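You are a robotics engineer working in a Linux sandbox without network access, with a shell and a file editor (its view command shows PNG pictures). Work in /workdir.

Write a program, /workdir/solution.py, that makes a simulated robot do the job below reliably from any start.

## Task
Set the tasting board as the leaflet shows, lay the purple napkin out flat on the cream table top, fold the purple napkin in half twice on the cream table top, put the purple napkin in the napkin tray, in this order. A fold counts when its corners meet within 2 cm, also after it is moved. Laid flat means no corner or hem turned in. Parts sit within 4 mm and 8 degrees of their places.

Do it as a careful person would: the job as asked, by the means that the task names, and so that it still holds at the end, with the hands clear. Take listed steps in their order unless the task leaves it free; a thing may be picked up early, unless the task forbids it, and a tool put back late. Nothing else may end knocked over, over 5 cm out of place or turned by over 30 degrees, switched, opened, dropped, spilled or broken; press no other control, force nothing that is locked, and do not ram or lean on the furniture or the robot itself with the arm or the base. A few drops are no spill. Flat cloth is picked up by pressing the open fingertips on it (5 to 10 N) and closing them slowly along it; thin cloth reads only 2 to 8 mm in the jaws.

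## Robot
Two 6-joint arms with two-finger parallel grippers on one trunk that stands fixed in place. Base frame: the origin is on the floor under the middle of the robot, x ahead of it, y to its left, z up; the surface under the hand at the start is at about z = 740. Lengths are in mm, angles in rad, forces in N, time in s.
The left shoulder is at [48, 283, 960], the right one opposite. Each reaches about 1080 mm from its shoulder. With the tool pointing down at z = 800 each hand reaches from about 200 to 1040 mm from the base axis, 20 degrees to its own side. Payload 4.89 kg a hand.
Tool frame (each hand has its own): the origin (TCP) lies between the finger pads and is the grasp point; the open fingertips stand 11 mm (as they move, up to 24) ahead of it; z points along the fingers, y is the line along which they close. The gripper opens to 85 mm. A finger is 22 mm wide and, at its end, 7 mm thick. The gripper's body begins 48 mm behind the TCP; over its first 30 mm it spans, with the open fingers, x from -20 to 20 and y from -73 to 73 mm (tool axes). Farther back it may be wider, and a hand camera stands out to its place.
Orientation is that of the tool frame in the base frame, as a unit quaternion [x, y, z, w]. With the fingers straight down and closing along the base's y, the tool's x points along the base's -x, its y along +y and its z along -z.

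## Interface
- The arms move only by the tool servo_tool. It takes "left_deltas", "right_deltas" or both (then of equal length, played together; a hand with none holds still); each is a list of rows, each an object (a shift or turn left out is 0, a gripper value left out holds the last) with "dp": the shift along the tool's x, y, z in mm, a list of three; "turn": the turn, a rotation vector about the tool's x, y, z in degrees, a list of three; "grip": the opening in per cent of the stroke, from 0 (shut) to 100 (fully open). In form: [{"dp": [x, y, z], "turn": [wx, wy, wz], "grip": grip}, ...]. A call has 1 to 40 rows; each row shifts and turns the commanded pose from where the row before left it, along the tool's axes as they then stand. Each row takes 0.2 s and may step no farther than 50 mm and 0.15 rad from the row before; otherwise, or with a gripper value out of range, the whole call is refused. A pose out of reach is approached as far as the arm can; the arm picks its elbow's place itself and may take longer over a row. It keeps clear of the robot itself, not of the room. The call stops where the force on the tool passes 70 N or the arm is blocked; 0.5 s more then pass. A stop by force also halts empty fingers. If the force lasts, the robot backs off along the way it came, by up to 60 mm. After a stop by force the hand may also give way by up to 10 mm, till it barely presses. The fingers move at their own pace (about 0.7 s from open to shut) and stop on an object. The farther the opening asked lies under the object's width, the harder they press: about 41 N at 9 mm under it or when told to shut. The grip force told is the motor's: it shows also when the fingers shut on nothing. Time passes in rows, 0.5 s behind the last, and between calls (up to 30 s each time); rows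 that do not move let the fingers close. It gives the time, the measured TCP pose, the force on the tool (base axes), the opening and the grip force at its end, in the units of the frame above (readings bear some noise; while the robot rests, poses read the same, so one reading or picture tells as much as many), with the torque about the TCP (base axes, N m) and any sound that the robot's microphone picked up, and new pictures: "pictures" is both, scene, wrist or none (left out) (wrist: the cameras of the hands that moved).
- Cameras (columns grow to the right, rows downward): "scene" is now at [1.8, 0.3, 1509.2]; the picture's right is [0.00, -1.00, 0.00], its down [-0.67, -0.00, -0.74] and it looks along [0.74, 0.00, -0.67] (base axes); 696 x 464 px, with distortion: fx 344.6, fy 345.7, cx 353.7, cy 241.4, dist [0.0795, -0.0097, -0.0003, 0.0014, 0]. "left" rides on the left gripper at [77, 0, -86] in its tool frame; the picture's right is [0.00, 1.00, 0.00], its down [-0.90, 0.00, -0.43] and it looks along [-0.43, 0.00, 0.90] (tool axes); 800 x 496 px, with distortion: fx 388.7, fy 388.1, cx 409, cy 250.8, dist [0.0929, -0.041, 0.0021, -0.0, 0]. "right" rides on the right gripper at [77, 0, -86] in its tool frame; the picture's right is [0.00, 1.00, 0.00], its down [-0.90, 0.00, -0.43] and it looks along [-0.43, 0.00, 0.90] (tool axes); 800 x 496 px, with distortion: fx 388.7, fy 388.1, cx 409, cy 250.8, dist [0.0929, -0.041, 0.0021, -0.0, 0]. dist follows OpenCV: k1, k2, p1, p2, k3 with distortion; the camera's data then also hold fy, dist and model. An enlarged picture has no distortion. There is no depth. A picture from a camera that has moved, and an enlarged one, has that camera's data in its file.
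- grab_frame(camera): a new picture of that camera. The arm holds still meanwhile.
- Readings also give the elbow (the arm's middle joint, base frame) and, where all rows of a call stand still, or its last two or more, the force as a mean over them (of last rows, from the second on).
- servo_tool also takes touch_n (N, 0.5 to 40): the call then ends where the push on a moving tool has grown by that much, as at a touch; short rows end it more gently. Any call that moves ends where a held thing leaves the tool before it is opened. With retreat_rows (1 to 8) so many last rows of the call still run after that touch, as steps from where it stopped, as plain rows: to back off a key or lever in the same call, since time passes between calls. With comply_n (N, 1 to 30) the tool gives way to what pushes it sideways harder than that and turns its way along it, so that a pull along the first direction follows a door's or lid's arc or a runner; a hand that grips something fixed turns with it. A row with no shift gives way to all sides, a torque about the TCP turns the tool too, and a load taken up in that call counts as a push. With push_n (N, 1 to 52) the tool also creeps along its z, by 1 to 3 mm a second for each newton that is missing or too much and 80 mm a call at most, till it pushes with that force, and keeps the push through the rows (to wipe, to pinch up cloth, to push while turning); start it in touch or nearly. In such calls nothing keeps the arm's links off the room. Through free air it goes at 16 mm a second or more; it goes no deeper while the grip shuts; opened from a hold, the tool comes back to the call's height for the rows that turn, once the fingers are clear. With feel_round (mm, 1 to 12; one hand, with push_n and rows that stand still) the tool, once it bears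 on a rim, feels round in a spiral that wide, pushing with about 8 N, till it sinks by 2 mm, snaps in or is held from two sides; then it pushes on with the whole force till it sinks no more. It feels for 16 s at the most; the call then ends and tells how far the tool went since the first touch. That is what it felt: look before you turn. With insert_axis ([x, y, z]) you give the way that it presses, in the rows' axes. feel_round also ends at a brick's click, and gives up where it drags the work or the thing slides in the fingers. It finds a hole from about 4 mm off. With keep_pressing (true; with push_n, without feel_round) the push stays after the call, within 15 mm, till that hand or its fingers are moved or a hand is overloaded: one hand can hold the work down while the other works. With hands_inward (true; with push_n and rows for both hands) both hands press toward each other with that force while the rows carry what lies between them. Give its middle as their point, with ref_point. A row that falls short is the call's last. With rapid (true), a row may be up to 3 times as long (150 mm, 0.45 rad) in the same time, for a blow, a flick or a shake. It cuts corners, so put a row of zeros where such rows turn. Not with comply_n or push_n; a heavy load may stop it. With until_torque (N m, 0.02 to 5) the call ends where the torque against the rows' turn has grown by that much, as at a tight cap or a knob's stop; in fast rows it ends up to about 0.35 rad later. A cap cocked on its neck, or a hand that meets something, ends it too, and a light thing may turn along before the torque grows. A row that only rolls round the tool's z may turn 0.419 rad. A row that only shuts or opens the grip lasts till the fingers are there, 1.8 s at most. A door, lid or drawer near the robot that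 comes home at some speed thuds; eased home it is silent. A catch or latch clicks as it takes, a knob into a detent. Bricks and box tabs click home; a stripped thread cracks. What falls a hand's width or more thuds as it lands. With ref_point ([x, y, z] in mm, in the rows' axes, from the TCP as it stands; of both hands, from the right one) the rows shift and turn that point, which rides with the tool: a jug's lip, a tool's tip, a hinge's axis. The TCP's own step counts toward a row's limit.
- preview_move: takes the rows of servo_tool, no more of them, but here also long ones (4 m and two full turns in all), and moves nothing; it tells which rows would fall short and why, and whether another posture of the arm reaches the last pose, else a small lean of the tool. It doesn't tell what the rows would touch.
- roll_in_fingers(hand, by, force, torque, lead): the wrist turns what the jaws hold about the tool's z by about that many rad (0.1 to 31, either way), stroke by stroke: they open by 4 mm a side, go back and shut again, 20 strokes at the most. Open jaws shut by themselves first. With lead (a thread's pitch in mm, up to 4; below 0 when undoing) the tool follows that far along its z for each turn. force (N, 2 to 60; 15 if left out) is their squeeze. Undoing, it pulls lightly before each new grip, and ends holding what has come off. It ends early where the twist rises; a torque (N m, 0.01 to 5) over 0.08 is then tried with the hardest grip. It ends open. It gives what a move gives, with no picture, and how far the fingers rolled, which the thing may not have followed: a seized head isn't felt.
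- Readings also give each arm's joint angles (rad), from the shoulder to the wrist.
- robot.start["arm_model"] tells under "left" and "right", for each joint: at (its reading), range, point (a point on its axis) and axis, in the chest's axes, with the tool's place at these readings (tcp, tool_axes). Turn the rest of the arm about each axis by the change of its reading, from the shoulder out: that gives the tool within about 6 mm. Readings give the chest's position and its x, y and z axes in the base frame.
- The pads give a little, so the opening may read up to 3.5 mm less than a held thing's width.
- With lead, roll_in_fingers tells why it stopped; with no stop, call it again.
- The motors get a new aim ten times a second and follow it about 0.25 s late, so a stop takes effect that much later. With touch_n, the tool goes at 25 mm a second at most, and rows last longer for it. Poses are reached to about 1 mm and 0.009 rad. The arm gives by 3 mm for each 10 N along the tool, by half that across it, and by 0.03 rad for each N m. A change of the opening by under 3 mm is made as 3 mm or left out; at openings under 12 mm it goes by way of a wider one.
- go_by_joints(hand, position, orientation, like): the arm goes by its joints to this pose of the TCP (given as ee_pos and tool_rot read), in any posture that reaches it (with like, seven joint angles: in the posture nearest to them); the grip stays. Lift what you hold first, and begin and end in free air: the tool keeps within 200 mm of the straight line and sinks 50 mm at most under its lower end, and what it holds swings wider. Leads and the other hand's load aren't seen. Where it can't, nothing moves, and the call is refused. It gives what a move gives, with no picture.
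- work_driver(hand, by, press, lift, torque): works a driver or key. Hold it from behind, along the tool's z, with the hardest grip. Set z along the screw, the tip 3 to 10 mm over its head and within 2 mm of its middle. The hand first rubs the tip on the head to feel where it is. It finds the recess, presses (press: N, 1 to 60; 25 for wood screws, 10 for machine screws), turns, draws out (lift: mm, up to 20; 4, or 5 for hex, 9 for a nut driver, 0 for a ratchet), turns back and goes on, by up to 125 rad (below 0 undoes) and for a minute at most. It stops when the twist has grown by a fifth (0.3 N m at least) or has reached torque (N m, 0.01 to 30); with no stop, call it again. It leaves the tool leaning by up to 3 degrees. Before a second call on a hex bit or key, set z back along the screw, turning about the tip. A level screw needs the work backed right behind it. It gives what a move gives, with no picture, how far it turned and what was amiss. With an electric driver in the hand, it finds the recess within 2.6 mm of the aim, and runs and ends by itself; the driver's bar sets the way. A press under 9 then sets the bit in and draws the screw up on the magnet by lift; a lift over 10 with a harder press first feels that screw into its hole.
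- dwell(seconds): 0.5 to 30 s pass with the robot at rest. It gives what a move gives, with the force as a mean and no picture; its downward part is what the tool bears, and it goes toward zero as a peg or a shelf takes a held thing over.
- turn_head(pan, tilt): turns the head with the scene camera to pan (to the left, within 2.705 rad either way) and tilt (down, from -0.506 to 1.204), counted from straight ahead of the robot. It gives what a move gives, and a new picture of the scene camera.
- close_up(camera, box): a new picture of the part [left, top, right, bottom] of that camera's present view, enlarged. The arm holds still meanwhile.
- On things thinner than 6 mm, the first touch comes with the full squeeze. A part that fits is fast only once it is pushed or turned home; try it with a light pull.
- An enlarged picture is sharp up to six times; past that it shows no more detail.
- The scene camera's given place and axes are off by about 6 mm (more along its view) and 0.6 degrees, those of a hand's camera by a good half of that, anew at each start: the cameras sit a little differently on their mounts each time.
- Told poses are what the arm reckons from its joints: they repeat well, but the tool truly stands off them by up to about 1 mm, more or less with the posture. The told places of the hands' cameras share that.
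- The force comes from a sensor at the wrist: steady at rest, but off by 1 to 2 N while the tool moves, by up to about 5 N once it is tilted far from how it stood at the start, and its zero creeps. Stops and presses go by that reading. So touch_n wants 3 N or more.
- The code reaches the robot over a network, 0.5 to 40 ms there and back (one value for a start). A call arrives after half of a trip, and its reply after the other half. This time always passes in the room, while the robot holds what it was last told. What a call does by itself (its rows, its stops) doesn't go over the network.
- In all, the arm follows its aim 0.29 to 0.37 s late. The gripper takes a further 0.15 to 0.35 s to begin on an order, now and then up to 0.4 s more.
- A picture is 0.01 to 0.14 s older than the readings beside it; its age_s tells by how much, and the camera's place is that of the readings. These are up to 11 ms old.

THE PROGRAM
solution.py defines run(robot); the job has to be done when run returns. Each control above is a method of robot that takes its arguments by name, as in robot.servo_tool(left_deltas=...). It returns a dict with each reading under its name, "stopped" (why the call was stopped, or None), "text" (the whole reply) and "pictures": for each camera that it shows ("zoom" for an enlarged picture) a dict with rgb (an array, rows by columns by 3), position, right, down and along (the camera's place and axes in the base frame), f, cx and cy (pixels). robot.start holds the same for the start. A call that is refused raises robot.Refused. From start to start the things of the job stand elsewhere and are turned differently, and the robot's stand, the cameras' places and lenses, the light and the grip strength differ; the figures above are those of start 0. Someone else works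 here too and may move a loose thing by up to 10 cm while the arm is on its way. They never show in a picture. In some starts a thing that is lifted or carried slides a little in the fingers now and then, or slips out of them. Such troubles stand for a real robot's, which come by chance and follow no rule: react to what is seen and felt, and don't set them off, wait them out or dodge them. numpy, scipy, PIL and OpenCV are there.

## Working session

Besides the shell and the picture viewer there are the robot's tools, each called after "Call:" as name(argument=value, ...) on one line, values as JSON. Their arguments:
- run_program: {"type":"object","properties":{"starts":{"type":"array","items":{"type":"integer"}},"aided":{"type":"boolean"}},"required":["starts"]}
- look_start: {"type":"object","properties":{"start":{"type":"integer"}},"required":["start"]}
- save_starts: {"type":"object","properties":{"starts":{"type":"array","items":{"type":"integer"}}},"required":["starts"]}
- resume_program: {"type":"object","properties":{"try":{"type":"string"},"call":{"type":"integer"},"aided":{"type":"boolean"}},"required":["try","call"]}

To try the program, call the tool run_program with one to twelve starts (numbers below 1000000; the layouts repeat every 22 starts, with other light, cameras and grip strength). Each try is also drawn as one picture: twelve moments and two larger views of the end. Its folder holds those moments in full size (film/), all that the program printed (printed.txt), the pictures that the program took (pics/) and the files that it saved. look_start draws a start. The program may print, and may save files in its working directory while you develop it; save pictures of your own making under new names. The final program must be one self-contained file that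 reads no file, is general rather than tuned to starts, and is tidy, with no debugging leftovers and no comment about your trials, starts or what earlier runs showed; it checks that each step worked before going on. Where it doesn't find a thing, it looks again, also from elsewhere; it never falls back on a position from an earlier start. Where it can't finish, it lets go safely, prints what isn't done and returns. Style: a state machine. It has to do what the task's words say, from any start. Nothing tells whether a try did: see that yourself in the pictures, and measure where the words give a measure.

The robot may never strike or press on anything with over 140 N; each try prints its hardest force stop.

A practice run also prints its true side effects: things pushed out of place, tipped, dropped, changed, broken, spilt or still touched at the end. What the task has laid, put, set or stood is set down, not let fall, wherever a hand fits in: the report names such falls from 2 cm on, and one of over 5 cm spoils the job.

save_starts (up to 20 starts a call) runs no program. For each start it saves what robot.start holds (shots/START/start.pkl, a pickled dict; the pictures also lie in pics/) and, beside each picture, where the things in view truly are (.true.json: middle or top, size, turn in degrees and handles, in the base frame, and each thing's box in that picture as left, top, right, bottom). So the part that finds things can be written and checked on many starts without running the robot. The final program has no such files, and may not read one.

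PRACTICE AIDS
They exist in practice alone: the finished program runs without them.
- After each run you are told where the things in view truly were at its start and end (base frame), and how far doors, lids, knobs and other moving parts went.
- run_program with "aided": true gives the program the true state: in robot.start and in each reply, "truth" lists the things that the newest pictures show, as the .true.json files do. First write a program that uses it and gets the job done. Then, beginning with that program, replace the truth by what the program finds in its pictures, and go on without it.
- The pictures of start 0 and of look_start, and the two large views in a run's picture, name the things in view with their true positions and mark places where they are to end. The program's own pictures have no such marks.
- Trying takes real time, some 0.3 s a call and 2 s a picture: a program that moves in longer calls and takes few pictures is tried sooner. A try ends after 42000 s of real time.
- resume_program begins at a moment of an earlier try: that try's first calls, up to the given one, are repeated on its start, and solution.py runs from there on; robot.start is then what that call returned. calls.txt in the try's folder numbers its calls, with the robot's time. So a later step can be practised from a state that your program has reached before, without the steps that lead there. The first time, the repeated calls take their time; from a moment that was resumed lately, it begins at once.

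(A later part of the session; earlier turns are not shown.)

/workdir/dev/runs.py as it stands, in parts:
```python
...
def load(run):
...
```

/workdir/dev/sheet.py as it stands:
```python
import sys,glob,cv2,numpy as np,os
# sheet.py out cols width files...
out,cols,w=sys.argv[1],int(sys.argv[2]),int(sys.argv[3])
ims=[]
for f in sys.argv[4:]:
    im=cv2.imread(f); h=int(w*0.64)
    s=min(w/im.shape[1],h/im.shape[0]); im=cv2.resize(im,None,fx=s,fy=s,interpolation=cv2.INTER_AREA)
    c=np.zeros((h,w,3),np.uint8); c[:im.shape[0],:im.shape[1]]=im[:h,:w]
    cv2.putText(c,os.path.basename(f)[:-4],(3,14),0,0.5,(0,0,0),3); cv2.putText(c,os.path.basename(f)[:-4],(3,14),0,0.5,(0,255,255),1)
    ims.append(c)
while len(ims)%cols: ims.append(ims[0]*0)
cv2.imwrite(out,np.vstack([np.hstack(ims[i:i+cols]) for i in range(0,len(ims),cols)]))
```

```bash
cd /workdir/runs; for s in 271 ; do echo == $s; awk '/STATE make_room/{p=1} p' 024_start$s/log.txt | grep -v "^ #" | cut -c1-170 ; done; echo; grep -h -B3 -A2 "NAP over" 02*/log.txt | grep -E "NAP (scooped|over)|^ #.* l\[" | sed 's/ t[0-9.]* w[0-9]*//' | cut -c1-140 | head -70
```

```text
== 271
STATE make_room
LANE 0 [0. 0. 0.]
FRONT 569.55
STATE inspect
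   NAP look [[827, 63, 741], [764, 2, 741], [590, -2, 743], [734, 124, 741]] 0.3 794.0
SHEET [230.3 237. ] [167.8 126.9] 34.26 45.41 hem [743.7 116.8] [591.4   0.7] 243
STATE straighten_hem
STATE inspect
   NAP look [[697, 175, 741], [774, 29, 741], [583, -114, 741], [573, 125, 741]] 0.55 779.0
SHEET [239.8 257.2] [104.8 408.7] 112.72 43.43 hem [595.6 138.4] [ 584.2 -110.6] 264
STATE straighten_hem
STATE inspect
   NAP look [[710, 164, 741], [772, 28, 741], [587, -123, 742], [571, 120, 741]] 0.54 777.0
SHEET [145.1 254.1] [166.1 251. ] 19.43 37.22 hem [591.9 134.6] [ 588.4 -120.6] 268
STATE lay_out
   NAP scooped [[681, 159, 741], [757, 15, 741], [558, -129, 741], [570, 110, 722]] 0.55 782.0
   NAP lay [[485, 25, 650], [516, -73, 638], [516, -128, 888], [520, 109, 858]] 0.11 902.0
   NAP lay [[627, 43, 742], [613, -80, 760], [845, -128, 757], [832, 108, 741]] 0.64 773.0
STATE inspect
   NAP look [[629, 44, 742], [615, -79, 760], [839, -128, 750], [840, 112, 748]] 0.67 764.0
SHEET [269.2 261.6] [270.3 212.5] 27.23 34.99 hem [635.2 117.3] [622.8 -91.9] 222
STATE straighten_hem
STATE inspect
   NAP look [[598, -9, 742], [590, -138, 755], [820, -167, 750], [805, 76, 744]] 0.69 762.0
SHEET [263.  266.2] [264.6 216.1] 21.42 23.94 hem [598.1  62. ] [ 590.3 -150. ] 219
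STATE straighten_hem
STATE inspect
   NAP look [[595, -5, 742], [592, -133, 750], [819, -165, 750], [803, 77, 745]] 0.68 761.0
SHEET [265.3 261.4] [260.5 216. ] 18.65 21.17 hem [593.1  67.5] [ 590.6 -145.8] 219
STATE straighten_hem
STATE inspect
   NAP look [[591, 0, 742], [590, -130, 751], [815, -158, 750], [798, 85, 745]] 0.68 761.0
SHEET [262.6 261.8] [258.2 211.7] 15.66 18.61 hem [587.8  66.6] [ 590.1 -143.6] 218
STATE straighten_hem
STATE inspect
   NAP look [[590, -1, 742], [591, -132, 749], [816, -158, 749], [796, 85, 745]] 0.68 761.0
SHEET [265.3 259.4] [260.5 215.1] 18.14 20.92 hem [585.1  70.2] [ 590.  -144.5] 220
STATE lay_out
   NAP scooped [[555, 33, 755], [559, -93, 749], [784, -119, 750], [757, 123, 745]] 0.66 761.0
   NAP lay [[533, 35, 893], [526, -93, 891], [531, -125, 618], [558, 88, 608]] 0.08 901.0
   NAP lay [[869, 38, 756], [854, -95, 757], [587, -116, 743], [581, 64, 741]] 0.72 770.0
STATE inspect
   NAP look [[879, 37, 741], [870, -96, 741], [591, -117, 743], [584, 64, 741]] 0.76 754.0
SHEET [297.5 293.3] [219.8 237.3] 13.76 5.35 hem [590.1 115.7] [ 591.8 -114.9] 234
STATE straighten_hem
STATE inspect
   NAP look [[871, 35, 741], [870, -99, 741], [594, -138, 742], [580, 41, 741]] 0.77 755.0
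SHEET [294.1 288.9] [216.  235.2] 13.13 5.11 hem [578.7  95. ] [ 595.1 -135.8] 234
STATE straighten_hem
STATE inspect
END 2395.97

   NAP scooped [[843, 286, 741], [839, -5, 741], [549, -5, 752], [559, 271, 748]] 1.0 753.0
 #309 l[831.3, 266.6, 770.0] F[-2.3, 0.3, 9.5] w1.7 g37 r[825.5, 8.4, 771.9] F[-1.8, 0.6, 6.7] w1.7 g38 
   NAP over [[853, 285, 741], [842, -6, 741], [824, -2, 766], [827, 271, 753]] 0.5 766.0
 #311 l[838.9, 266.4, 767.6] F[-0.5, 0.3, 2.5] w22.1 g0 r[832.9, 8.2, 770.3] F[0.0, 0.3, 0.7] w21.4 g0 
 #312 l[852.8, 265.7, 843.9] F[-0.5, 0.4, -1.1] w21.4 g0 r[845.6, 7.8, 846.6] F[-0.2, 0.2, -0.1] w21.4 g0 
   NAP scooped [[843, 148, 741], [842, -146, 741], [550, -152, 753], [548, 141, 753]] 0.99 753.0
 #312 l[827.5, 132.8, 771.9] F[-1.6, 0.6, 4.3] w1.7 g39 r[824.8, -128.6, 771.4] F[-1.8, -0.5, 4.8] w1.7 g39 
   NAP over [[874, 150, 741], [869, -143, 741], [823, -146, 767], [827, 146, 769]] 0.56 769.0
 #314 l[836.1, 132.5, 772.1] F[-0.8, 0.7, -0.4] w21.4 g0 r[832.8, -127.9, 770.9] F[-0.8, -0.5, 0.3] w21.4 g0 
 #315 l[849.9, 132.8, 847.3] F[0.0, 0.7, -0.9] w21.4 g0 r[847.0, -129.2, 846.6] F[-1.1, -0.4, 0.0] w21.4 g0 
   NAP scooped [[841, 153, 741], [833, -139, 741], [542, -134, 756], [549, 146, 752]] 0.97 756.0
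 #279 l[823.2, 134.0, 770.7] F[-2.7, -0.7, 8.3] w1.5 g44 r[826.0, -121.0, 769.3] F[-0.5, -0.9, 2.3] w1.9 g8 
   NAP over [[850, 153, 741], [840, -135, 741], [827, -127, 772], [822, 150, 767]] 0.5 772.0
 #281 l[830.5, 133.9, 769.4] F[-1.5, -0.7, 1.9] w21.7 g0 r[833.4, -121.0, 770.7] F[-0.1, -0.3, 0.3] w22.0 g0 
 #282 l[845.6, 133.9, 844.9] F[-1.0, -0.7, 0.3] w21.7 g0 r[848.5, -121.1, 844.1] F[0.1, -0.2, -0.3] w22.0 g0 
   NAP scooped [[838, -79, 741], [571, -65, 742], [542, -69, 756], [834, -71, 742]] 0.49 756.0
 #324 l[826.7, 53.0, 774.2] F[-0.6, -1.3, 3.2] w3.0 g44 r[822.7, -62.9, 777.4] F[-1.9, 0.4, 10.5] w2.3 g44 
   NAP over [[846, -78, 741], [815, -70, 752], [823, -74, 780], [842, -68, 744]] 0.26 780.0
 #326 l[834.1, 53.0, 775.0] F[-0.5, -0.7, -0.5] w22.0 g0 r[830.8, -63.6, 774.7] F[-0.1, -0.3, -0.1] w22.4 g0 
 #327 l[846.3, 54.3, 849.3] F[-0.1, -1.3, -0.6] w22.0 g0 r[842.9, -64.1, 852.0] F[-0.2, 0.2, -0.9] w22.4 g0 
   NAP scooped [[567, 254, 745], [551, -28, 753], [837, -31, 746], [835, 256, 741]] 0.96 753.0
 #272 l[828.5, 239.5, 771.4] F[-1.5, -1.0, 6.5] w2.0 g21 r[823.1, -14.3, 770.3] F[-0.2, -0.5, 4.9] w1.6 g21 
   NAP over [[822, 250, 751], [822, -28, 766], [843, -31, 747], [844, 252, 741]] 0.49 767.0
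 #274 l[835.6, 240.0, 770.7] F[0.9, -1.3, -0.2] w21.8 g0 r[830.7, -14.2, 770.9] F[-0.5, -0.7, -0.3] w21.4 g0 
 #275 l[851.4, 239.3, 846.3] F[0.8, -1.4, -0.2] w21.8 g0 r[842.7, -15.4, 845.0] F[-0.4, -1.0, -0.7] w21.4 g0 
   NAP scooped [[543, 121, 756], [552, -157, 751], [840, -161, 741], [835, 130, 741]] 0.97 756.0
 #304 l[824.2, 109.3, 770.1] F[-0.5, 0.4, 3.8] w1.6 g22 r[825.0, -146.6, 770.9] F[-0.5, 0.3, 2.9] w1.6 g22 
   NAP over [[825, 116, 772], [823, -161, 765], [850, -160, 741], [840, 129, 741]] 0.5 772.0
 #306 l[831.9, 109.1, 770.3] F[0.4, 0.8, -1.1] w21.4 g0 r[832.9, -146.6, 770.9] F[0.1, -0.2, -0.8] w21.4 g0 
 #307 l[845.6, 109.2, 845.1] F[0.2, 0.7, -0.8] w21.4 g0 r[847.7, -146.8, 845.2] F[0.3, -0.5, -1.4] w21.4 g0 
   NAP scooped [[839, 155, 741], [839, -138, 741], [550, -144, 751], [549, 143, 753]] 0.99 753.0
 #322 l[819.9, 135.1, 770.2] F[-1.5, -0.3, 3.9] w1.6 g34 r[825.6, -122.5, 771.8] F[-1.7, 0.1, 5.9] w1.6 g33 
   NAP over [[847, 156, 741], [843, -138, 741], [824, -137, 765], [820, 148, 768]] 0.49 768.0
 #324 l[827.4, 135.2, 770.5] F[-0.7, 0.0, -0.2] w21.6 g0 r[832.1, -123.3, 770.6] F[-0.5, 0.2, -0.1] w21.6 g0 
 #325 l[841.8, 134.8, 845.5] F[-0.9, 0.4, -0.4] w21.6 g0 r[848.1, -122.5, 846.5] F[-0.4, -0.1, -0.5] w21.6 g0 
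   NAP scooped [[544, 130, 755], [554, -148, 751], [838, -154, 748], [839, 134, 741]] 0.97 755.0
 #253 l[825.8, 115.4, 771.7] F[-1.4, -0.2, 5.5] w1.4 g45 r[821.6, -132.9, 770.9] F[-0.9, 0.1, 4.8] w1.4 g45 
   NAP over [[826, 122, 772], [820, -148, 764], [844, -153, 748], [845, 132, 741]] 0.49 772.0
 #255 l[833.3, 116.5, 770.9] F[-0.5, -0.8, 0.1] w21.6 g0 r[829.3, -133.0, 770.4] F[0.2, 0.0, -0.5] w21.6 g0 
 #256 l[847.7, 115.5, 847.8] F[-0.3, -0.3, -0.6] w21.6 g0 r[844.3, -132.7, 846.0] F[0.4, 0.5, -0.7] w21.6 g0 
   NAP scooped [[542, 52, 756], [550, -212, 751], [840, -218, 741], [825, 76, 741]] 0.95 756.0
 #278 l[817.4, 54.1, 768.4] F[0.9, -0.1, 1.8] w1.6 g21 r[825.0, -201.3, 770.3] F[-0.5, 0.7, 3.4] w1.6 g21 
   NAP over [[818, 50, 772], [823, -217, 765], [853, -217, 741], [830, 74, 741]] 0.5 772.0
 #280 l[825.7, 54.6, 770.2] F[0.9, -0.3, 0.5] w21.6 g0 r[833.1, -201.3, 770.7] F[0.2, 0.7, -0.7] w21.6 g0 
 #281 l[838.0, 55.1, 843.7] F[0.8, -0.2, 0.2] w21.6 g0 r[847.1, -201.2, 845.2] F[0.3, 0.8, -1.2] w21.6 g0 
   NAP scooped [[832, -143, 741], [549, -132, 753], [550, -144, 752], [840, -136, 741]] 0.51 755.0
 #308 l[826.3, -9.7, 773.5] F[0.2, -0.2, 0.1] w2.1 g20 r[824.7, -126.0, 772.7] F[-0.2, 0.8, 0.1] w2.1 g20 
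   NAP over [[838, -141, 743], [824, -128, 768], [823, -140, 768], [841, -137, 741]] 0.26 771.0
 #310 l[833.1, -8.9, 775.6] F[-0.4, -0.8, 0.4] w22.1 g0 r[832.3, -125.7, 774.1] F[-0.1, 0.0, -0.8] w22.1 g0 
 #311 l[845.5, -8.7, 848.9] F[-0.1, 0.0, 0.2] w22.1 g0 r[847.0, -126.5, 848.0] F[0.0, 0.3, -0.8] w22.1 g0 
   NAP scooped [[543, 111, 753], [551, -173, 751], [838, -173, 741], [831, 116, 741]] 0.96 756.0
 #302 l[819.8, 90.0, 769.8] F[0.9, -0.8, -1.3] w6.2 g28 r[828.6, -161.4, 771.8] F[-0.3, -0.5, 5.4] w1.6 g36 
   NAP over [[820, 101, 772], [827, -173, 766], [849, -171, 741], [832, 115, 741]] 0.5 772.0
 #304 l[827.9, 89.6, 771.8] F[0.8, -0.3, -1.5] w22.2 g0 r[836.0, -161.3, 771.4] F[0.1, -0.7, -0.5] w21.4 g0 
 #305 l[841.6, 90.5, 844.6] F[1.1, -0.2, -1.4] w22.2 g0 r[850.2, -161.6, 847.2] F[0.9, -0.3, -0.5] w21.4 g0 
   NAP scooped [[839, -111, 741], [556, -94, 750], [559, -99, 748], [847, -103, 741]] 0.51 754.0
 #339 l[837.6, 23.4, 773.6] F[0.6, -0.4, -0.8] w2.0 g35 r[831.1, -94.2, 774.1] F[1.4, -0.4, 0.7] w2.0 g36 
   NAP over [[847, -107, 741], [828, -102, 760], [827, -107, 759], [850, -103, 741]] 0.27 764.0
 #341 l[844.4, 23.6, 776.1] F[0.3, -0.2, -0.8] w21.8 g0 r[839.1, -94.2, 775.3] F[0.4, -0.6, -0.3] w21.8 g0 
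 #342 l[857.3, 24.8, 848.6] F[0.1, 0.0, -0.7] w21.8 g0 r[851.6, -94.8, 849.8] F[0.8, -0.7, -0.3] w21.8 g0 
```

```bash
cd /workdir; ls runs/024_start271/pics | tail -22 | tr '\n' ' '; f=$(ls runs/024_start271/pics/*left.png | sort -V | tail -11); python3 dev/sheet.py pics/s271.png 4 480 $f
```

```text
287_scene.json 287_scene.png 291_left.json 291_left.png 299_left.json 299_left.png 306_left.json 306_left.png 314_left.json 314_left.png 321_left.json 321_left.png 335_scene.json 335_scene.png 337_scene.json 337_scene.png 339_scene.json 339_scene.png 343_left.json 343_left.png 350_left.json 350_left.png 
```

View /workdir/pics/s271.png

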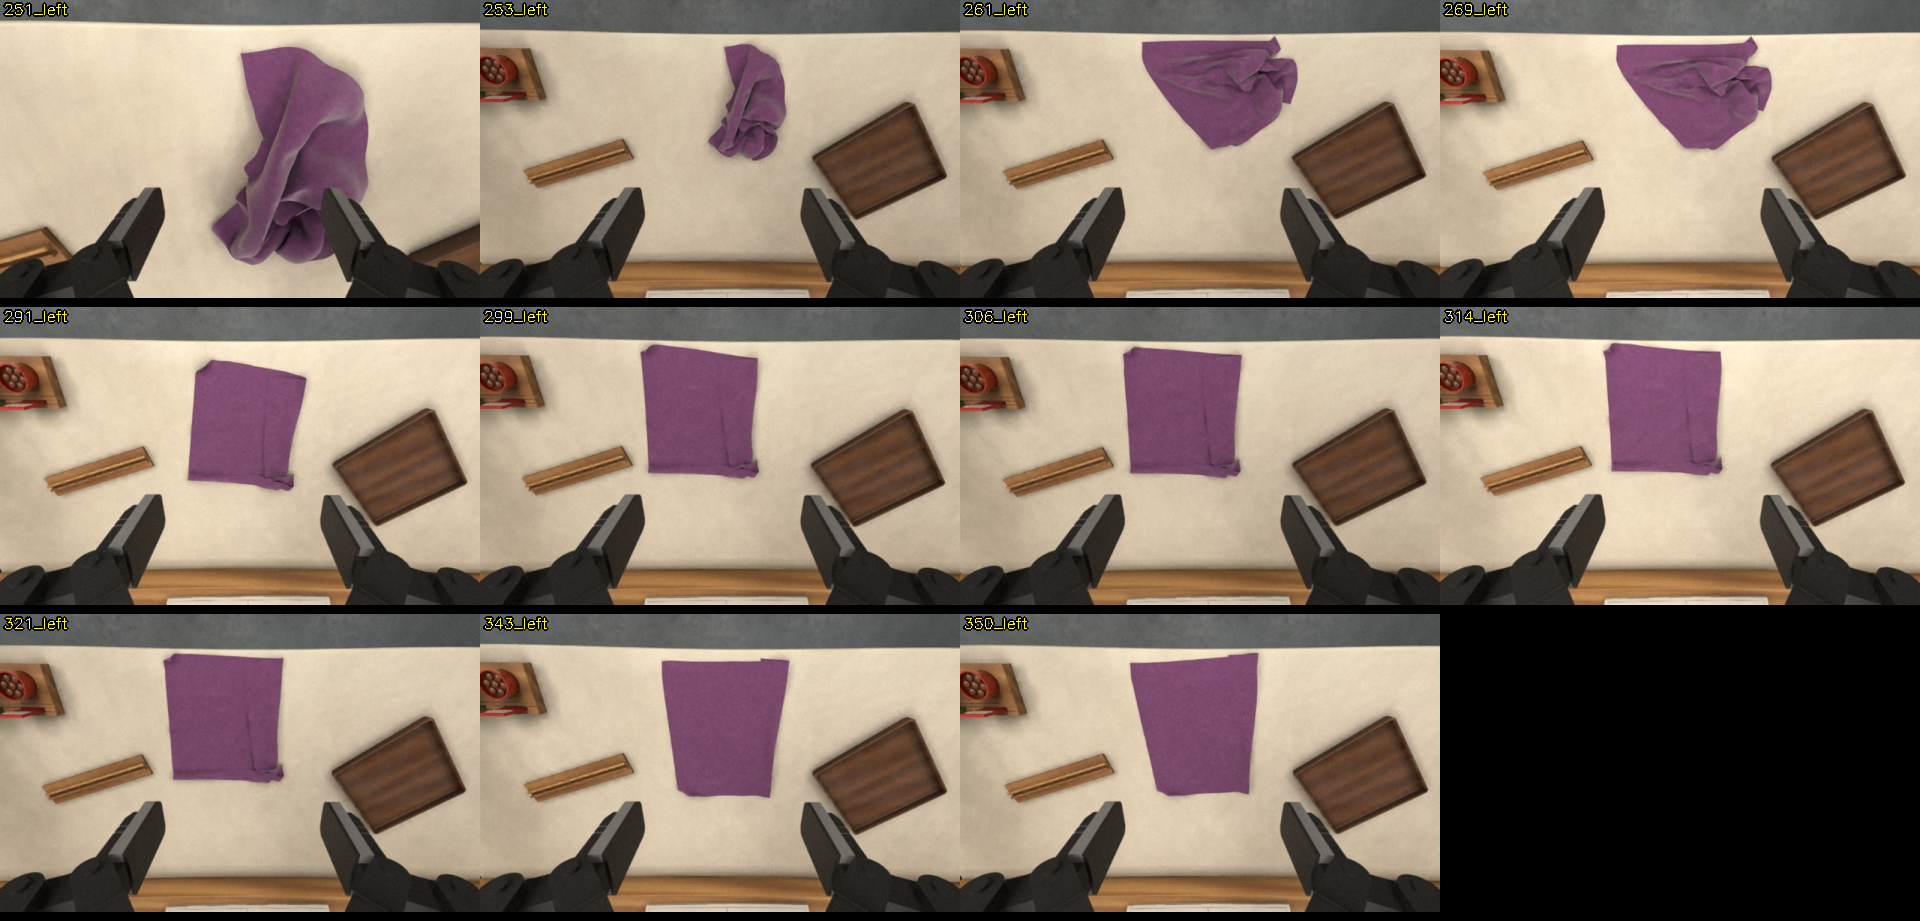

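```bash
cd /workdir/runs; for s in 0 191 ; do echo == $s; awk '/RIGID STUCK/{exit} {print}' 024_start$s/log.txt | sed 's/out of reach, approached as far as the arm can//; s/ t[0-9.]* w[0-9]*//' | awk '/STATE fetch_board/{p=1} p' | grep -v "Fit(\|pictures\|mount" | cut -c1-220 | head -62; done
```

```text
== 0
STATE fetch_board
carry None 84.0 [963.3  81.7 273.5] [ 642. -500.  270.]
STATE slide_board
slide (Hold(hand='left', web=0.0, tilt=10), array([963.3,  81.7, 273.5]), array([943.3,  81.7, 273.5]))
 #35 r[560.2, -469.5, 1024.6] F[0.3, 0.6, 0.3] w62.4 g0 
 #36 l[911.3, 82.1, 889.9] F[-0.3, -0.5, 0.3] w85.1 g0 
 #38 l[948.4, 80.7, 803.9] F[-0.6, -0.4, 0.0] w66.6 g0 
 #39 l[949.7, 80.3, 779.4] F[-0.7, -0.4, 0.3] w66.6 g0 touch_n 
 #40 l[949.6, 80.3, 779.4] F[-0.3, -1.0, 0.3] w29.4 g41 
 #41 l[928.9, 80.9, 778.8] F[0.6, 0.2, 0.5] w29.4 g40 
 #42 l[928.7, 80.9, 778.7] F[-0.2, -0.6, -0.4] w65.9 g0 
 #43 l[928.9, 81.0, 803.3] F[-0.2, -1.0, -0.4] w65.9 g0 
 #44 l[823.7, 80.9, 934.0] F[-0.8, -0.6, 0.5] w85.1 g0 
STATE fetch_board
carry None 84.0 [944.9  81.5 273.1] [ 642. -500.  270.]
STATE slide_board
slide None
== 191
STATE fetch_board
carry None 84.0 [1046.    37.1   64.3] [ 642. -400.   90.]
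STATE slide_board
slide (Hold(hand='right', web=-141.0, tilt=-30), array([1046. ,   37.1,   64.3]), array([986. , -42.9, 104.3]))
 #23 r[955.5, -98.5, 891.4] F[-0.3, 0.3, -0.1] w85.3 g0 
 #25 r[988.0, -92.0, 805.4] F[-1.4, 0.6, -0.6] w50.4 g0 
 #26 r[987.7, -93.2, 779.0] F[-1.3, 0.6, -0.7] w50.4 g0 touch_n 
 #27 r[987.7, -92.9, 778.7] F[-1.9, -0.6, -0.7] w16.9 g41 
 #28 r[1026.2, -178.8, 780.0] F[0.4, 1.9, -0.3] w17.7 g41 
 #29 r[1026.2, -178.9, 780.0] F[-0.8, 0.3, -0.4] w49.9 g0 
 #30 r[1026.2, -178.7, 804.8] F[-0.8, 0.4, -0.2] w49.9 g0 
 #31 r[865.3, -43.0, 934.2] F[0.0, -0.1, -0.3] w85.3 g0 
STATE fetch_board
carry Hold(hand='right', web=0.0, tilt=-30) 84.0 [997.4 -40.5 100.6] [ 642. -400.   90.]
 #33 r[965.9, -41.0, 891.8] F[-0.7, 0.7, -0.4] w85.3 g0 
 #35 r[1001.6, -38.7, 805.2] F[-1.2, 0.7, -0.2] w66.0 g0 
 #36 r[1001.7, -40.0, 782.3] F[-1.7, 0.1, 4.0] w66.3 g0 touch_n 
 #37 r[1002.3, -41.6, 787.8] F[-1.4, -2.7, 11.7] w0.0 g31 
 #38 r[1002.2, -41.7, 787.6] F[-0.7, 0.6, -0.2] w66.0 g0 
 #39 r[1001.8, -39.6, 804.0] F[-0.7, 0.6, -0.9] w66.0 g0 
STATE survey
 #40 r[558.2, -470.5, 1022.2] F[0.3, 0.3, 0.1] w66.0 g0 
 #41 l[660.4, 470.3, 1053.6] F[-0.6, -0.3, 0.4] w85.3 g0 
 #43 l[780.0, 400.5, 1054.8] F[-0.6, 0.5, 0.1] w85.3 g0 
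 #45 l[801.2, 170.3, 1053.8] F[-0.3, 0.0, 0.1] w85.3 g0 
 #47 l[669.6, 88.8, 1053.9] F[0.0, 0.8, 0.3] w85.3 g0 
 #49 l[558.4, 469.4, 1024.1] F[-0.3, -0.4, 0.0] w85.3 g0 
 #50 r[659.9, -470.2, 1053.9] F[-0.6, 0.1, 0.2] w85.3 g0 
 #52 r[780.0, -400.0, 1053.5] F[0.0, 0.2, 0.0] w85.3 g0 
 #54 r[801.7, -169.8, 1053.2] F[-0.1, 0.1, 0.0] w85.3 g0 
 #56 r[669.0, -90.2, 1054.7] F[-0.1, 0.1, -0.2] w85.3 g0 
trayscore 1.3781118
boardscore 1.2576256
signscore green 0.86
signscore blue 0.74
signscore yellow 0.79
signscore red 0.7
cupscore green 0.5373706
cupscore blue 0.5012771
cupscore yellow 0.6536603
cupscore red 0.4142844
STATE next_on_board
STATE clear_place
STATE fetch_board
carry None 84.0 [1026.1  -84.   100.3] [ 642. -400.   90.]
STATE slide_board
slide (Hold(hand='right', web=0.0, tilt=-38), array([1026.1,  -84. ,  100.3]), array([1006.1,  -84. ,  100.3]))
 #58 r[995.5, -84.3, 893.6] F[-1.0, 0.3, -0.3] w85.3 g0 
 #60 r[1029.7, -83.3, 804.8] F[-1.2, 0.7, -0.3] w66.0 g0 
 #61 r[1028.9, -84.0, 786.3] F[-1.0, 0.8, 0.0] w66.0 g0 touch_n stopped in row 1 (right hand): the force on the tool changed by as muc
 #62 r[1028.5, -84.1, 786.8] F[-0.9, 1.1, 0.9] w66.0 g0 
 #63 r[1028.1, -84.2, 812.0] F[-1.1, 0.5, -0.7] w66.0 g0 
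STATE survey
 #64 r[561.2, -472.1, 1021.2] F[-0.1, 0.0, -0.1] w66.0 g0 
 #65 l[659.6, 469.9, 1054.4] F[-0.8, -0.7, 0.2] w85.3 g0 
 #67 l[779.8, 400.2, 1053.2] F[0.2, 0.2, -0.2] w85.3 g0 
 #69 l[799.7, 170.0, 1055.1] F[0.4, 0.1, 0.4] w85.3 g0 
 #71 l[670.4, 90.4, 1054.2] F[0.3, 0.1, 0.4] w85.3 g0 
 #73 l[559.3, 469.7, 1023.4] F[-0.7, -0.4, 0.1] w85.3 g0 
 #74 r[660.0, -469.6, 1053.3] F[-0.3, 0.4, -0.3] w85.3 g0 
 #76 r[780.9, -400.0, 1054.4] F[0.1, 0.0, 0.0] w85.3 g0 
 #78 r[800.0, -169.5, 1054.2] F[-0.3, -0.3, -0.4] w85.3 g0 
```

```bash
cd /workdir/runs; grep -E "carry|slide|Fit|^board" 024_start191/log.txt | cut -c1-170 | head -40; grep -E "^carry|^slide" 02[34]_start*/log.txt | cut -c1-190 | grep -v 024_start191; cd ../dev; cat layouts.py | head -40; python3 - <<'E'
import pickle
R=pickle.load(open('/workdir/runs/024_start191/rec.pkl','rb'))
for r in R[:30]:
    for t in r.get('truth',[]):
        if 'board' in t['name'] and 'centre' in t: print(r['n'],t['name'],t['centre'],t['yaw'])
E
```

```text
boardscore 1.1801922
board Fit(pose=array([1046. ,   37.1,   64.3]), support=np.float64(0.9128743679502139), count=np.int64(2571)) [1046.    37.1   64.3]
holder Fit(pose=array([ 879.6, -219.4,  -98.3]), support=np.float64(0.8469387755102041), count=np.int64(784))
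cup Fit(pose=array([808.6, -23.8,   0. ]), support=np.float64(0.9591836734693877), count=np.int64(196))
cup Fit(pose=array([692. , -33.2,   0. ]), support=np.float64(1.0), count=np.int64(156))
cup Fit(pose=array([ 623.1, -150.5,    0. ]), support=np.float64(0.9836065573770492), count=np.int64(122))
cup Fit(pose=array([ 753.7, -140.1,    0. ]), support=np.float64(0.9965277777777778), count=np.int64(288))
carry None 84.0 [1046.    37.1   64.3] [ 642. -400.   90.]
STATE slide_board
slide (Hold(hand='right', web=-141.0, tilt=-30), array([1046. ,   37.1,   64.3]), array([986. , -42.9, 104.3]))
board Fit(pose=array([1045. ,   36.9,   64.6,   -0.9]), support=np.float64(0.8888888888888888), count=np.int64(423)) [1044.4   37.    64.6]
board Fit(pose=array([997.2, -40.5, 100.6,   0.4]), support=np.float64(0.972027972027972), count=np.int64(429)) [997.4 -40.5 100.6]
carry Hold(hand='right', web=0.0, tilt=-30) 84.0 [997.4 -40.5 100.6] [ 642. -400.   90.]
board Fit(pose=array([997. , -40.5, 100.5,  -0.1]), support=np.float64(0.9525691699604744), count=np.int64(506)) [996.9 -40.5 100.5]
boardscore 1.2576256
board Fit(pose=array([1026.1,  -84. ,  100.3]), support=np.float64(0.9660554038236442), count=np.int64(2563)) [1026.1  -84.   100.3]
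holder Fit(pose=array([ 879.8, -219.7,  -98.3]), support=np.float64(0.8378728923476005), count=np.int64(771))
cup Fit(pose=array([809. , -23.7,   0. ]), support=np.float64(0.9336734693877551), count=np.int64(196))
cup Fit(pose=array([692.3, -33.3,   0. ]), support=np.float64(1.0), count=np.int64(153))
cup Fit(pose=array([ 623.5, -150.7,    0. ]), support=np.float64(0.9516129032258065), count=np.int64(124))
cup Fit(pose=array([ 753.9, -140.2,    0. ]), support=np.float64(0.9965277777777778), count=np.int64(288))
carry None 84.0 [1026.1  -84.   100.3] [ 642. -400.   90.]
STATE slide_board
slide (Hold(hand='right', web=0.0, tilt=-38), array([1026.1,  -84. ,  100.3]), array([1006.1,  -84. ,  100.3]))
board Fit(pose=array([1025.3,  -84.5,  100.4,   -0. ]), support=np.float64(0.9544554455445544), count=np.int64(505)) [1025.2  -84.5  100.4]
boardscore 1.2568107
board Fit(pose=array([1025.8,  -83.8,  100.2]), support=np.float64(0.9636507309363888), count=np.int64(2531)) [1025.8  -83.8  100.2]
holder Fit(pose=array([ 879.6, -219.5,  -98.2]), support=np.float64(0.8630490956072352), count=np.int64(774))
cup Fit(pose=array([808.8, -23.7,   0. ]), support=np.float64(0.953125), count=np.int64(192))
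cup Fit(pose=array([692. , -33.2,   0. ]), support=np.float64(1.0), count=np.int64(155))
cup Fit(pose=array([ 623. , -150.5,    0. ]), support=np.float64(0.9590163934426229), count=np.int64(122))
cup Fit(pose=array([ 753.6, -140.1,    0. ]), support=np.float64(0.9895833333333334), count=np.int64(288))
carry None 84.0 [1025.8  -83.8  100.2] [ 642. -400.   90.]
STATE slide_board
slide (Hold(hand='right', web=0.0, tilt=-38), array([1025.8,  -83.8,  100.2]), array([1005.8,  -83.8,  100.2]))
board Fit(pose=array([1025.2,  -84.4,  100.5,   -0.5]), support=np.float64(0.9545454545454546), count=np.int64(506)) [1024.6  -84.6  100.5]
boardscore 1.2548807
board Fit(pose=array([1026.2,  -83.9,  100.3]), support=np.float64(0.967601738443303), count=np.int64(2531)) [1026.2  -83.9  100.3]
holder Fit(pose=array([ 879.9, -219.5,  -98.2]), support=np.float64(0.8496815286624204), count=np.int64(785))
cup Fit(pose=array([808.8, -23.7,   0. ]), support=np.float64(0.9591836734693877), count=np.int64(196))
023_start0/log.txt:carry None 84.0 [962.1  81.6 273.9] [ 642. -500.  270.]
023_start0/log.txt:slide (Hold(hand='left', web=0.0, tilt=10), array([962.1,  81.6, 273.9]), array([942.1,  81.6, 273.9]))
023_start0/log.txt:carry Hold(hand='right', web=0.0, tilt=30) 84.0 [943.2  80.  273.5] [ 642. -500.  270.]
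023_start142/log.txt:carry None 84.0 [1021.3  137.6   53.5] [ 642. -404.   90.]
023_start142/log.txt:slide (Hold(hand='left', web=0.0, tilt=-30), array([1021.3,  137.6,   53.5]), array([941.3,  -2.4,  73.5]))
023_start142/log.txt:carry Hold(hand='right', web=0.0, tilt=-30) 84.0 [940.6  -0.4  73.1] [ 642. -404.   90.]
023_start168/log.txt:carry Hold(hand='right', web=0.0, tilt=30) 84.0 [990.7 -42.  275.3] [ 642. -504.  270.]
023_start191/log.txt:carry None 84.0 [1044.2   36.9   64.6] [ 642. -400.   90.]
023_start191/log.txt:slide (Hold(hand='right', web=-141.0, tilt=-30), array([1044.2,   36.9,   64.6]), array([904.2,  56.9,  74.6]))
023_start221/log.txt:carry None 84.0 [1029.3  -20.9  105.5] [ 752. -490.   80.]
023_start221/log.txt:slide (Hold(hand='right', web=0.0, tilt=-45), array([1029.3,  -20.9,  105.5]), array([989.3, -40.9, 105.5]))
023_start221/log.txt:carry Hold(hand='right', web=0.0, tilt=-30) 84.0 [990.5 -41.7 105.3] [ 752. -490.   80.]
023_start24/log.txt:carry None 84.0 [1049.4   92.   267. ] [ 642. -400.  270.]
023_start24/log.txt:slide (Hold(hand='left', web=0.0, tilt=38), array([1049.4,   92. ,  267. ]), array([989.4, -28. , 267. ]))
023_start24/log.txt:carry Hold(hand='right', web=0.0, tilt=30) 84.0 [990.2 -29.3 266. ] [ 642. -400.  270.]
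023_start271/log.txt:carry None 84.0 [1021.3   -5.9  305.7] [ 642. -500.  270.]
023_start271/log.txt:slide (Hold(hand='right', web=0.0, tilt=38), array([1021.3,   -5.9,  305.7]), array([1001.3,   -5.9,  305.7]))
023_start271/log.txt:carry Hold(hand='right', web=0.0, tilt=30) 84.0 [1000.2   -4.2  305.8] [ 642. -500.  270.]
023_start31/log.txt:carry Hold(hand='right', web=0.0, tilt=30) 84.0 [1013.3  -36.3  292.9] [ 642. -504.  270.]
023_start41/log.txt:carry None 84.0 [1008.7   85.    79.3] [ 742. -508.   90.]
023_start41/log.txt:slide (Hold(hand='left', web=0.0, tilt=-30), array([1008.7,   85. ,   79.3]), array([928.7,  25. ,  79.3]))
023_start41/log.txt:carry None 84.0 [1008.6   84.8   79.3] [ 742. -508.   90.]
023_start41/log.txt:slide (Hold(hand='left', web=0.0, tilt=-30), array([1008.6,   84.8,   79.3]), array([928.6,  24.8,  79.3]))
023_start41/log.txt:carry None 84.0 [1008.9   85.1   79.2] [ 742. -508.   90.]
023_start41/log.txt:slide (Hold(hand='left', web=0.0, tilt=-30), array([1008.9,   85.1,   79.2]), array([928.9,  25.1,  79.2]))
023_start41/log.txt:carry None 84.0 [1009.    85.1   79.1] [ 742. -508.   90.]
023_start41/log.txt:slide (Hold(hand='left', web=0.0, tilt=-30), array([1009. ,   85.1,   79.1]), array([929. ,  25.1,  79.1]))
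023_start41/log.txt:carry None 84.0 [1009.1   84.8   79.1] [ 742. -508.   90.]
023_start41/log.txt:slide (Hold(hand='left', web=0.0, tilt=-30), array([1009.1,   84.8,   79.1]), array([929.1,  24.8,  79.1]))
023_start41/log.txt:carry None 84.0 [1008.8   85.3   79.3] [ 742. -508.   90.]
023_start41/log.txt:slide (Hold(hand='left', web=0.0, tilt=-30), array([1008.8,   85.3,   79.3]), array([928.8,  25.3,  79.3]))
023_start41/log.txt:carry None 84.0 [1008.7   84.9   79.3] [ 742. -508.   90.]
023_start41/log.txt:slide (Hold(hand='left', web=0.0, tilt=-30), array([1008.7,   84.9,   79.3]), array([928.7,  24.9,  79.3]))
023_start41/log.txt:carry None 84.0 [1009.3   85.1   79.2] [ 742. -508.   90.]
023_start41/log.txt:slide (Hold(hand='left', web=0.0, tilt=-30), array([1009.3,   85.1,   79.2]), array([929.3,  25.1,  79.2]))
023_start41/log.txt:carry None 84.0 [1009.    85.7   79.5] [ 742. -508.   90.]
023_start41/log.txt:slide (Hold(hand='left', web=0.0, tilt=-30), array([1009. ,   85.7,   79.5]), array([929. ,  25.7,  79.5]))
023_start41/log.txt:carry None 84.0 [1009.2   85.2   79.3] [ 742. -508.   90.]
023_start41/log.txt:slide (Hold(hand='left', web=0.0, tilt=-30), array([1009.2,   85.2,   79.3]), array([929.2,  25.2,  79.3]))
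023_start47/log.txt:carry Hold(hand='right', web=0.0, tilt=30) 84.0 [1023.8 -214.   241.5] [ 752. -480.  280.]
023_start70/log.txt:carry Hold(hand='right', web=0.0, tilt=10) 84.0 [1002.3 -290.3  272.2] [ 642. -600.  270.]
023_start94/log.txt:carry None 84.0 [986.5   9.9 107.1] [ 642. -504.   90.]
023_start94/log.txt:slide (Hold(hand='left', web=75.0, tilt=-20), array([986.5,   9.9, 107.1]), array([966.5,   9.9, 107.1]))
023_start94/log.txt:carry Hold(hand='right', web=0.0, tilt=-30) 84.0 [966.8  11.3 107.6] [ 642. -504.   90.]
024_start0/log.txt:carry None 84.0 [963.3  81.7 273.5] [ 642. -500.  270.]
024_start0/log.txt:slide (Hold(hand='left', web=0.0, tilt=10), array([963.3,  81.7, 273.5]), array([943.3,  81.7, 273.5]))
024_start0/log.txt:carry None 84.0 [944.9  81.5 273.1] [ 642. -500.  270.]
024_start0/log.txt:slide None
024_start142/log.txt:carry None 84.0 [1022.7  136.7   53.6] [ 642. -404.   90.]
024_start142/log.txt:slide (Hold(hand='left', web=0.0, tilt=-30), array([1022.7,  136.7,   53.6]), array([942.7,  56.7, 103.6]))
024_start142/log.txt:carry Hold(hand='right', web=0.0, tilt=-30) 84.0 [942.8  56.5 103.3] [ 642. -404.   90.]
024_start168/log.txt:carry Hold(hand='right', web=0.0, tilt=30) 84.0 [991.9 -42.7 274.9] [ 638. -500.  270.]
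024_start221/log.txt:carry None 84.0 [1030.8  -21.   105.3] [ 752. -490.   80.]
024_start221/log.txt:slide (Hold(hand='right', web=0.0, tilt=-45), array([1030.8,  -21. ,  105.3]), array([990.8, -41. , 105.3]))
024_start221/log.txt:carry Hold(hand='right', web=0.0, tilt=-30) 84.0 [992.8 -41.  105. ] [ 752. -490.   80.]
024_start24/log.txt:carry None 84.0 [1052.7   92.3  266.5] [ 642. -404.  270.]
024_start24/log.txt:slide (Hold(hand='left', web=-75.0, tilt=30), array([1052.7,   92.3,  266.5]), array([992.7, -27.7, 266.5]))
024_start24/log.txt:carry Hold(hand='right', web=0.0, tilt=30) 84.0 [996.1 -25.8 266.4] [ 642. -404.  270.]
024_start271/log.txt:carry None 84.0 [1024.8   -9.7  305.9] [ 642. -500.  270.]
024_start271/log.txt:slide (Hold(hand='right', web=0.0, tilt=38), array([1024.8,   -9.7,  305.9]), array([1004.8,  -29.7,  305.9]))
024_start271/log.txt:carry Hold(hand='right', web=0.0, tilt=30) 84.0 [1005.4  -28.2  305.6] [ 642. -500.  270.]
024_start31/log.txt:carry Hold(hand='right', web=0.0, tilt=30) 84.0 [1015.6  -37.1  293.3] [ 642. -500.  270.]
024_start31/log.txt:carry Hold(hand='right', web=0.0, tilt=30) 84.0 [1014.2  -38.6  291.7] [ 642. -500.  270.]
024_start41/log.txt:carry None 84.0 [1009.5   78.3   76.7] [ 742. -500.   90.]
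024_start41/log.txt:slide (Hold(hand='left', web=0.0, tilt=-30), array([1009.5,   78.3,   76.7]), array([929.5,  18.3,  76.7]))
024_start41/log.txt:carry Hold(hand='right', web=0.0, tilt=-10) 84.0 [893.7 -50.8  77.5] [ 742. -500.   90.]
024_start47/log.txt:carry Hold(hand='right', web=0.0, tilt=30) 84.0 [1023.3 -213.6  242. ] [ 752. -480.  280.]
024_start70/log.txt:carry Hold(hand='right', web=0.0, tilt=10) 84.0 [1002.6 -290.6  272.3] [ 642. -600.  270.]
024_start94/log.txt:carry None 84.0 [988.    9.5 107. ] [ 642. -504.   90.]
024_start94/log.txt:slide (Hold(hand='left', web=75.0, tilt=-20), array([988. ,   9.5, 107. ]), array([968. ,   9.5, 107. ]))
024_start94/log.txt:carry None 84.0 [1029.6   84.3  107.3] [ 642. -504.   90.]
024_start94/log.txt:slide (Hold(hand='left', web=75.0, tilt=-30), array([1029.6,   84.3,  107.3]), array([969.6, -15.7, 107.3]))
024_start94/log.txt:carry Hold(hand='right', web=0.0, tilt=-30) 84.0 [970.2 -13.4 107.6] [ 642. -504.   90.]
import json,numpy as np,cv2
def truth(i):
    out=[]
    for c in('scene','left','right'):
        for t in json.load(open(f'/workdir/shots/{i}/pics/000_{c}.true.json'))['things']:
            t={k:v for k,v in t.items() if k!='box'}
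            if t not in out: out.append(t)
    return out
def rect(c,s,yaw):
    a=np.radians(yaw); ex=np.array([np.cos(a),np.sin(a)]); ey=np.array([-ex[1],ex[0]])
    return np.array([np.array(c[:2])+ex*u*s[0]/2+ey*v*s[1]/2 for u,v in((1,1),(1,-1),(-1,-1),(-1,1))])
if __name__=='__main__':
    ims=[]
    for i in range(20):
        im=np.full((200,480,3),255,np.uint8); P=lambda p:np.int32(np.round(np.stack([(800-np.asarray(p)[...,1])*0.3,(1180-np.asarray(p)[...,0])*0.3],-1)))
        for t in truth(i):
            if t['name']=='tasting cup': cv2.circle(im,tuple(P(t['centre']).tolist()),7,(0,0,255),-1)
            elif 'corners' in t:
                cv2.polylines(im,[P(t['corners'])],True,(160,0,160),1)
            else: cv2.polylines(im,[P(rect(t.get('centre',t.get('top')),t['size'],t['yaw']))],True,(0,0,0),1)
        for s in(420,-420):
            cv2.circle(im,tuple(P([60,s]).tolist()),int(905*.3),(0,180,0),1); cv2.circle(im,tuple(P([60,s]).tolist()),int(1045*.3),(255,180,0),1)
        cv2.putText(im,str(i),(2,20),0,.7,(0,0,0),2); ims.append(im)
    cv2.imwrite('/workdir/pics/a.png',np.vstack([np.hstack(ims[i:i+4]) for i in range(0,20,4)]))
0 tasting board [1045.0, 36.0, 751.0] 64.0
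3 tasting board [1045.0, 36.0, 751.0] 64.0
5 tasting board [1045.0, 36.0, 751.0] 64.0
7 tasting board [1045.0, 36.0, 751.0] 64.0
9 tasting board [1045.0, 36.0, 751.0] 64.0
12 tasting board [1045.0, 36.0, 751.0] 64.0
14 tasting board [1045.0, 36.0, 751.0] 64.0
16 tasting board [1045.0, 36.0, 751.0] 64.0
18 tasting board [1045.0, 36.0, 751.0] 64.0
20 tasting board [1045.0, 36.0, 751.0] 64.0
21 tasting board [1045.0, 36.0, 751.0] 64.0
22 tasting board [1045.0, 36.0, 751.0] 64.0
24 tasting board [1045.0, 36.0, 751.0] 64.0
32 tasting board [997.0, -40.0, 751.0] 100.0
34 tasting board [997.0, -40.0, 751.0] 100.0
42 tasting board [1025.0, -84.0, 751.0] 100.0
44 tasting board [1025.0, -84.0, 751.0] 100.0
46 tasting board [1025.0, -84.0, 751.0] 100.0
48 tasting board [1025.0, -84.0, 751.0] 100.0
51 tasting board [1025.0, -84.0, 751.0] 100.0
53 tasting board [1025.0, -84.0, 751.0] 100.0
55 tasting board [1025.0, -84.0, 751.0] 100.0
57 tasting board [1025.0, -84.0, 751.0] 100.0
59 tasting board [1025.0, -84.0, 751.0] 100.0
66 tasting board [1025.0, -84.0, 751.0] 100.0
68 tasting board [1025.0, -84.0, 751.0] 100.0
70 tasting board [1025.0, -84.0, 751.0] 100.0
72 tasting board [1025.0, -84.0, 751.0] 100.0
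75 tasting board [1025.0, -84.0, 751.0] 100.0
77 tasting board [1025.0, -84.0, 751.0] 100.0
```

```bash
cd /workdir; cat dev/mock.py | head -80; python3 - <<'E'
import pickle
R=pickle.load(open('/workdir/runs/024_start191/rec.pkl','rb'))
seen={}
for r in R[:80]:
    for t in r.get('truth',[]):
        if 'sign' in t['name'] and 'centre' in t: seen.setdefault((t['name'],tuple(t['centre']),t['yaw']),r['n'])
for k,v in seen.items(): print(v,k)
E
sed -n '/#61 /p' runs/024_start191/log.txt; sed -n 58,64p runs/024_start191/calls.txt | cut -c1-250
```

```text
"""dry run: kinematic robot, synthetic sights"""
import sys,pickle,os
os.chdir('/tmp'); exec(open('/workdir/solution.py').read())
from runs import load,pic
import layouts
class Robot:
    class Refused(Exception): pass
    def __init__(s):
        s.start=pickle.load(open('/workdir/shots/17/start.pkl','rb')); s.L=dict(s.start); s.t=0; s.worst=-99
    def servo_tool(s,**k):
        L=s.L=dict(s.L,stopped=None,text='',pictures={})
        for h in HANDS:
            for r in k.get(h+'_deltas',[]):
                R=Rotation.from_quat(L[h+'_tool_rot']); dp=np.array(r.get('dp',[0,0,0.])); tn=np.radians(r.get('turn',[0,0,0.]))
                assert length(dp)<=50 and length(tn)<=.15,(dp,tn)
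                L[h+'_ee_pos']=np.array(L[h+'_ee_pos'])+R.apply(dp); L[h+'_tool_rot']=(R*Rotation.from_rotvec(tn)).as_quat()
                if 'grip' in r:
                    assert 0<=r['grip']<=100; L[h+'_grip_width']=max(r['grip']*.85,HOLD[0]); L[h+'_grasp_force']=30*(r['grip']*.85<HOLD[0])
                    if abs(r['grip']*.85-41.5)<.1: L[h+'_grip_width']=47; L[h+'_grasp_force']=20
            if h+'_deltas' in k: assert 1<=len(k[h+'_deltas'])<=40
        s.t+=.5+.2*max(len(k.get(h+'_deltas',[])) for h in HANDS); L['time_s']=s.t
        if 'pictures' in k: L['pictures']=s.start['pictures']
        return L
    def grab_frame(s,camera): return dict(s.L,pictures=s.start['pictures'])
HOLD=[5]
T=layouts.truth(4); P=lambda n:[np.r_[t['centre'][:2],t['yaw']].astype(float) for t in T if t['name']==n and 'centre' in t]
def rectout(c,s,yaw=0): return traced(placed(rectangle(s),np.r_[c,yaw]),1)
def sights(job):
    s=job.scene; l=lambda:s.lane
    o=traced(np.array([[830,l()+60],[680,l()+110],[640,l()],[690,l()-90],[820,l()-50.]]),1); yield o
    yield traced(np.array([[780,l()+60],[597,l()+143],[597,l()-143],[780,l()-50.]]),1)
    yield rectout((700,l()),(290,290)); yield rectout((730,l()),(290,290),2); yield rectout((695,l()),(286,290))
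    yield rectout((765,l()),(145,290)); yield rectout((733,l()),(290,145)); yield rectout((693,l()),(290,145)); yield rectout((765,l()),(145,145)); yield rectout((615,l()),(145,145)); yield rectout(s.tray[:2],(145,145),s.tray[2])
def debug_start(job,state):
    s=job.scene; s.table=np.array([860,-100,0.]); s.tray=P('napkin tray')[0]; s.holder=P('sign holder')[0]; s.board=np.array([642,-600,-90.]); s.heap=rectout((780,-30),(150,150))
    s.cups={c:np.array([700.+60*i,-330]) for i,c in enumerate(COLOURS)}; s.signs={c:np.r_[placed((60*i-90,0),s.holder),s.holder[2]] for i,c in enumerate(COLOURS)}
    job.orders=[COLOURS,COLOURS]; g=sights(job)
    for n in 'see_board see_sign see_cup see_tray survey'.split(): setattr(s,n,lambda *a:True)
    s.missing_parts=lambda:([],[]); globals()['way_to_slot']=lambda *a:np.array([8.,8])
    def sh(h): HOLD[0]=16; return True
    def sf(): s.front=570.; HOLD[0]=2
    s.see_holder=sh; s.see_front=sf; s.see_napkin=lambda *a:(job.arms.travel({'left':hand_pose((655,s.lane),1100),'right':job.arms.home('right')},grip=85),next(g))[1]
    return job.next_on_board
def debug_hands(t): pass
r=Robot(); run(r); print(r.t); LOG.close(); os.system("grep -v '^ #' /tmp/log.txt | cut -c1-150 | uniq | tail -%s"%(sys.argv[1] if sys.argv[1:] else 50))
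0 ('name sign', (874.0, -248.0, 778.0), -98.0)
0 ('name sign', (866.0, -307.0, 778.0), -98.0)
0 ('name sign', (892.0, -129.0, 778.0), -98.0)
0 ('name sign', (883.0, -189.0, 778.0), -98.0)
0 ('sign holder', (879.0, -218.0, 748.0), -98.0)
 #61 t103.3 w341 r[1028.9, -84.0, 786.3] F[-1.0, 0.8, 0.0] w66.0 g0 touch_n stopped in row 1 (right hand): the force on the tool changed by as muc
58 99.2 s servo_tool
59 100.0 s servo_tool
60 101.5 s servo_tool
61 103.3 s servo_tool
62 104.1 s servo_tool
63 105.1 s servo_tool
64 109.5 s servo_tool
```

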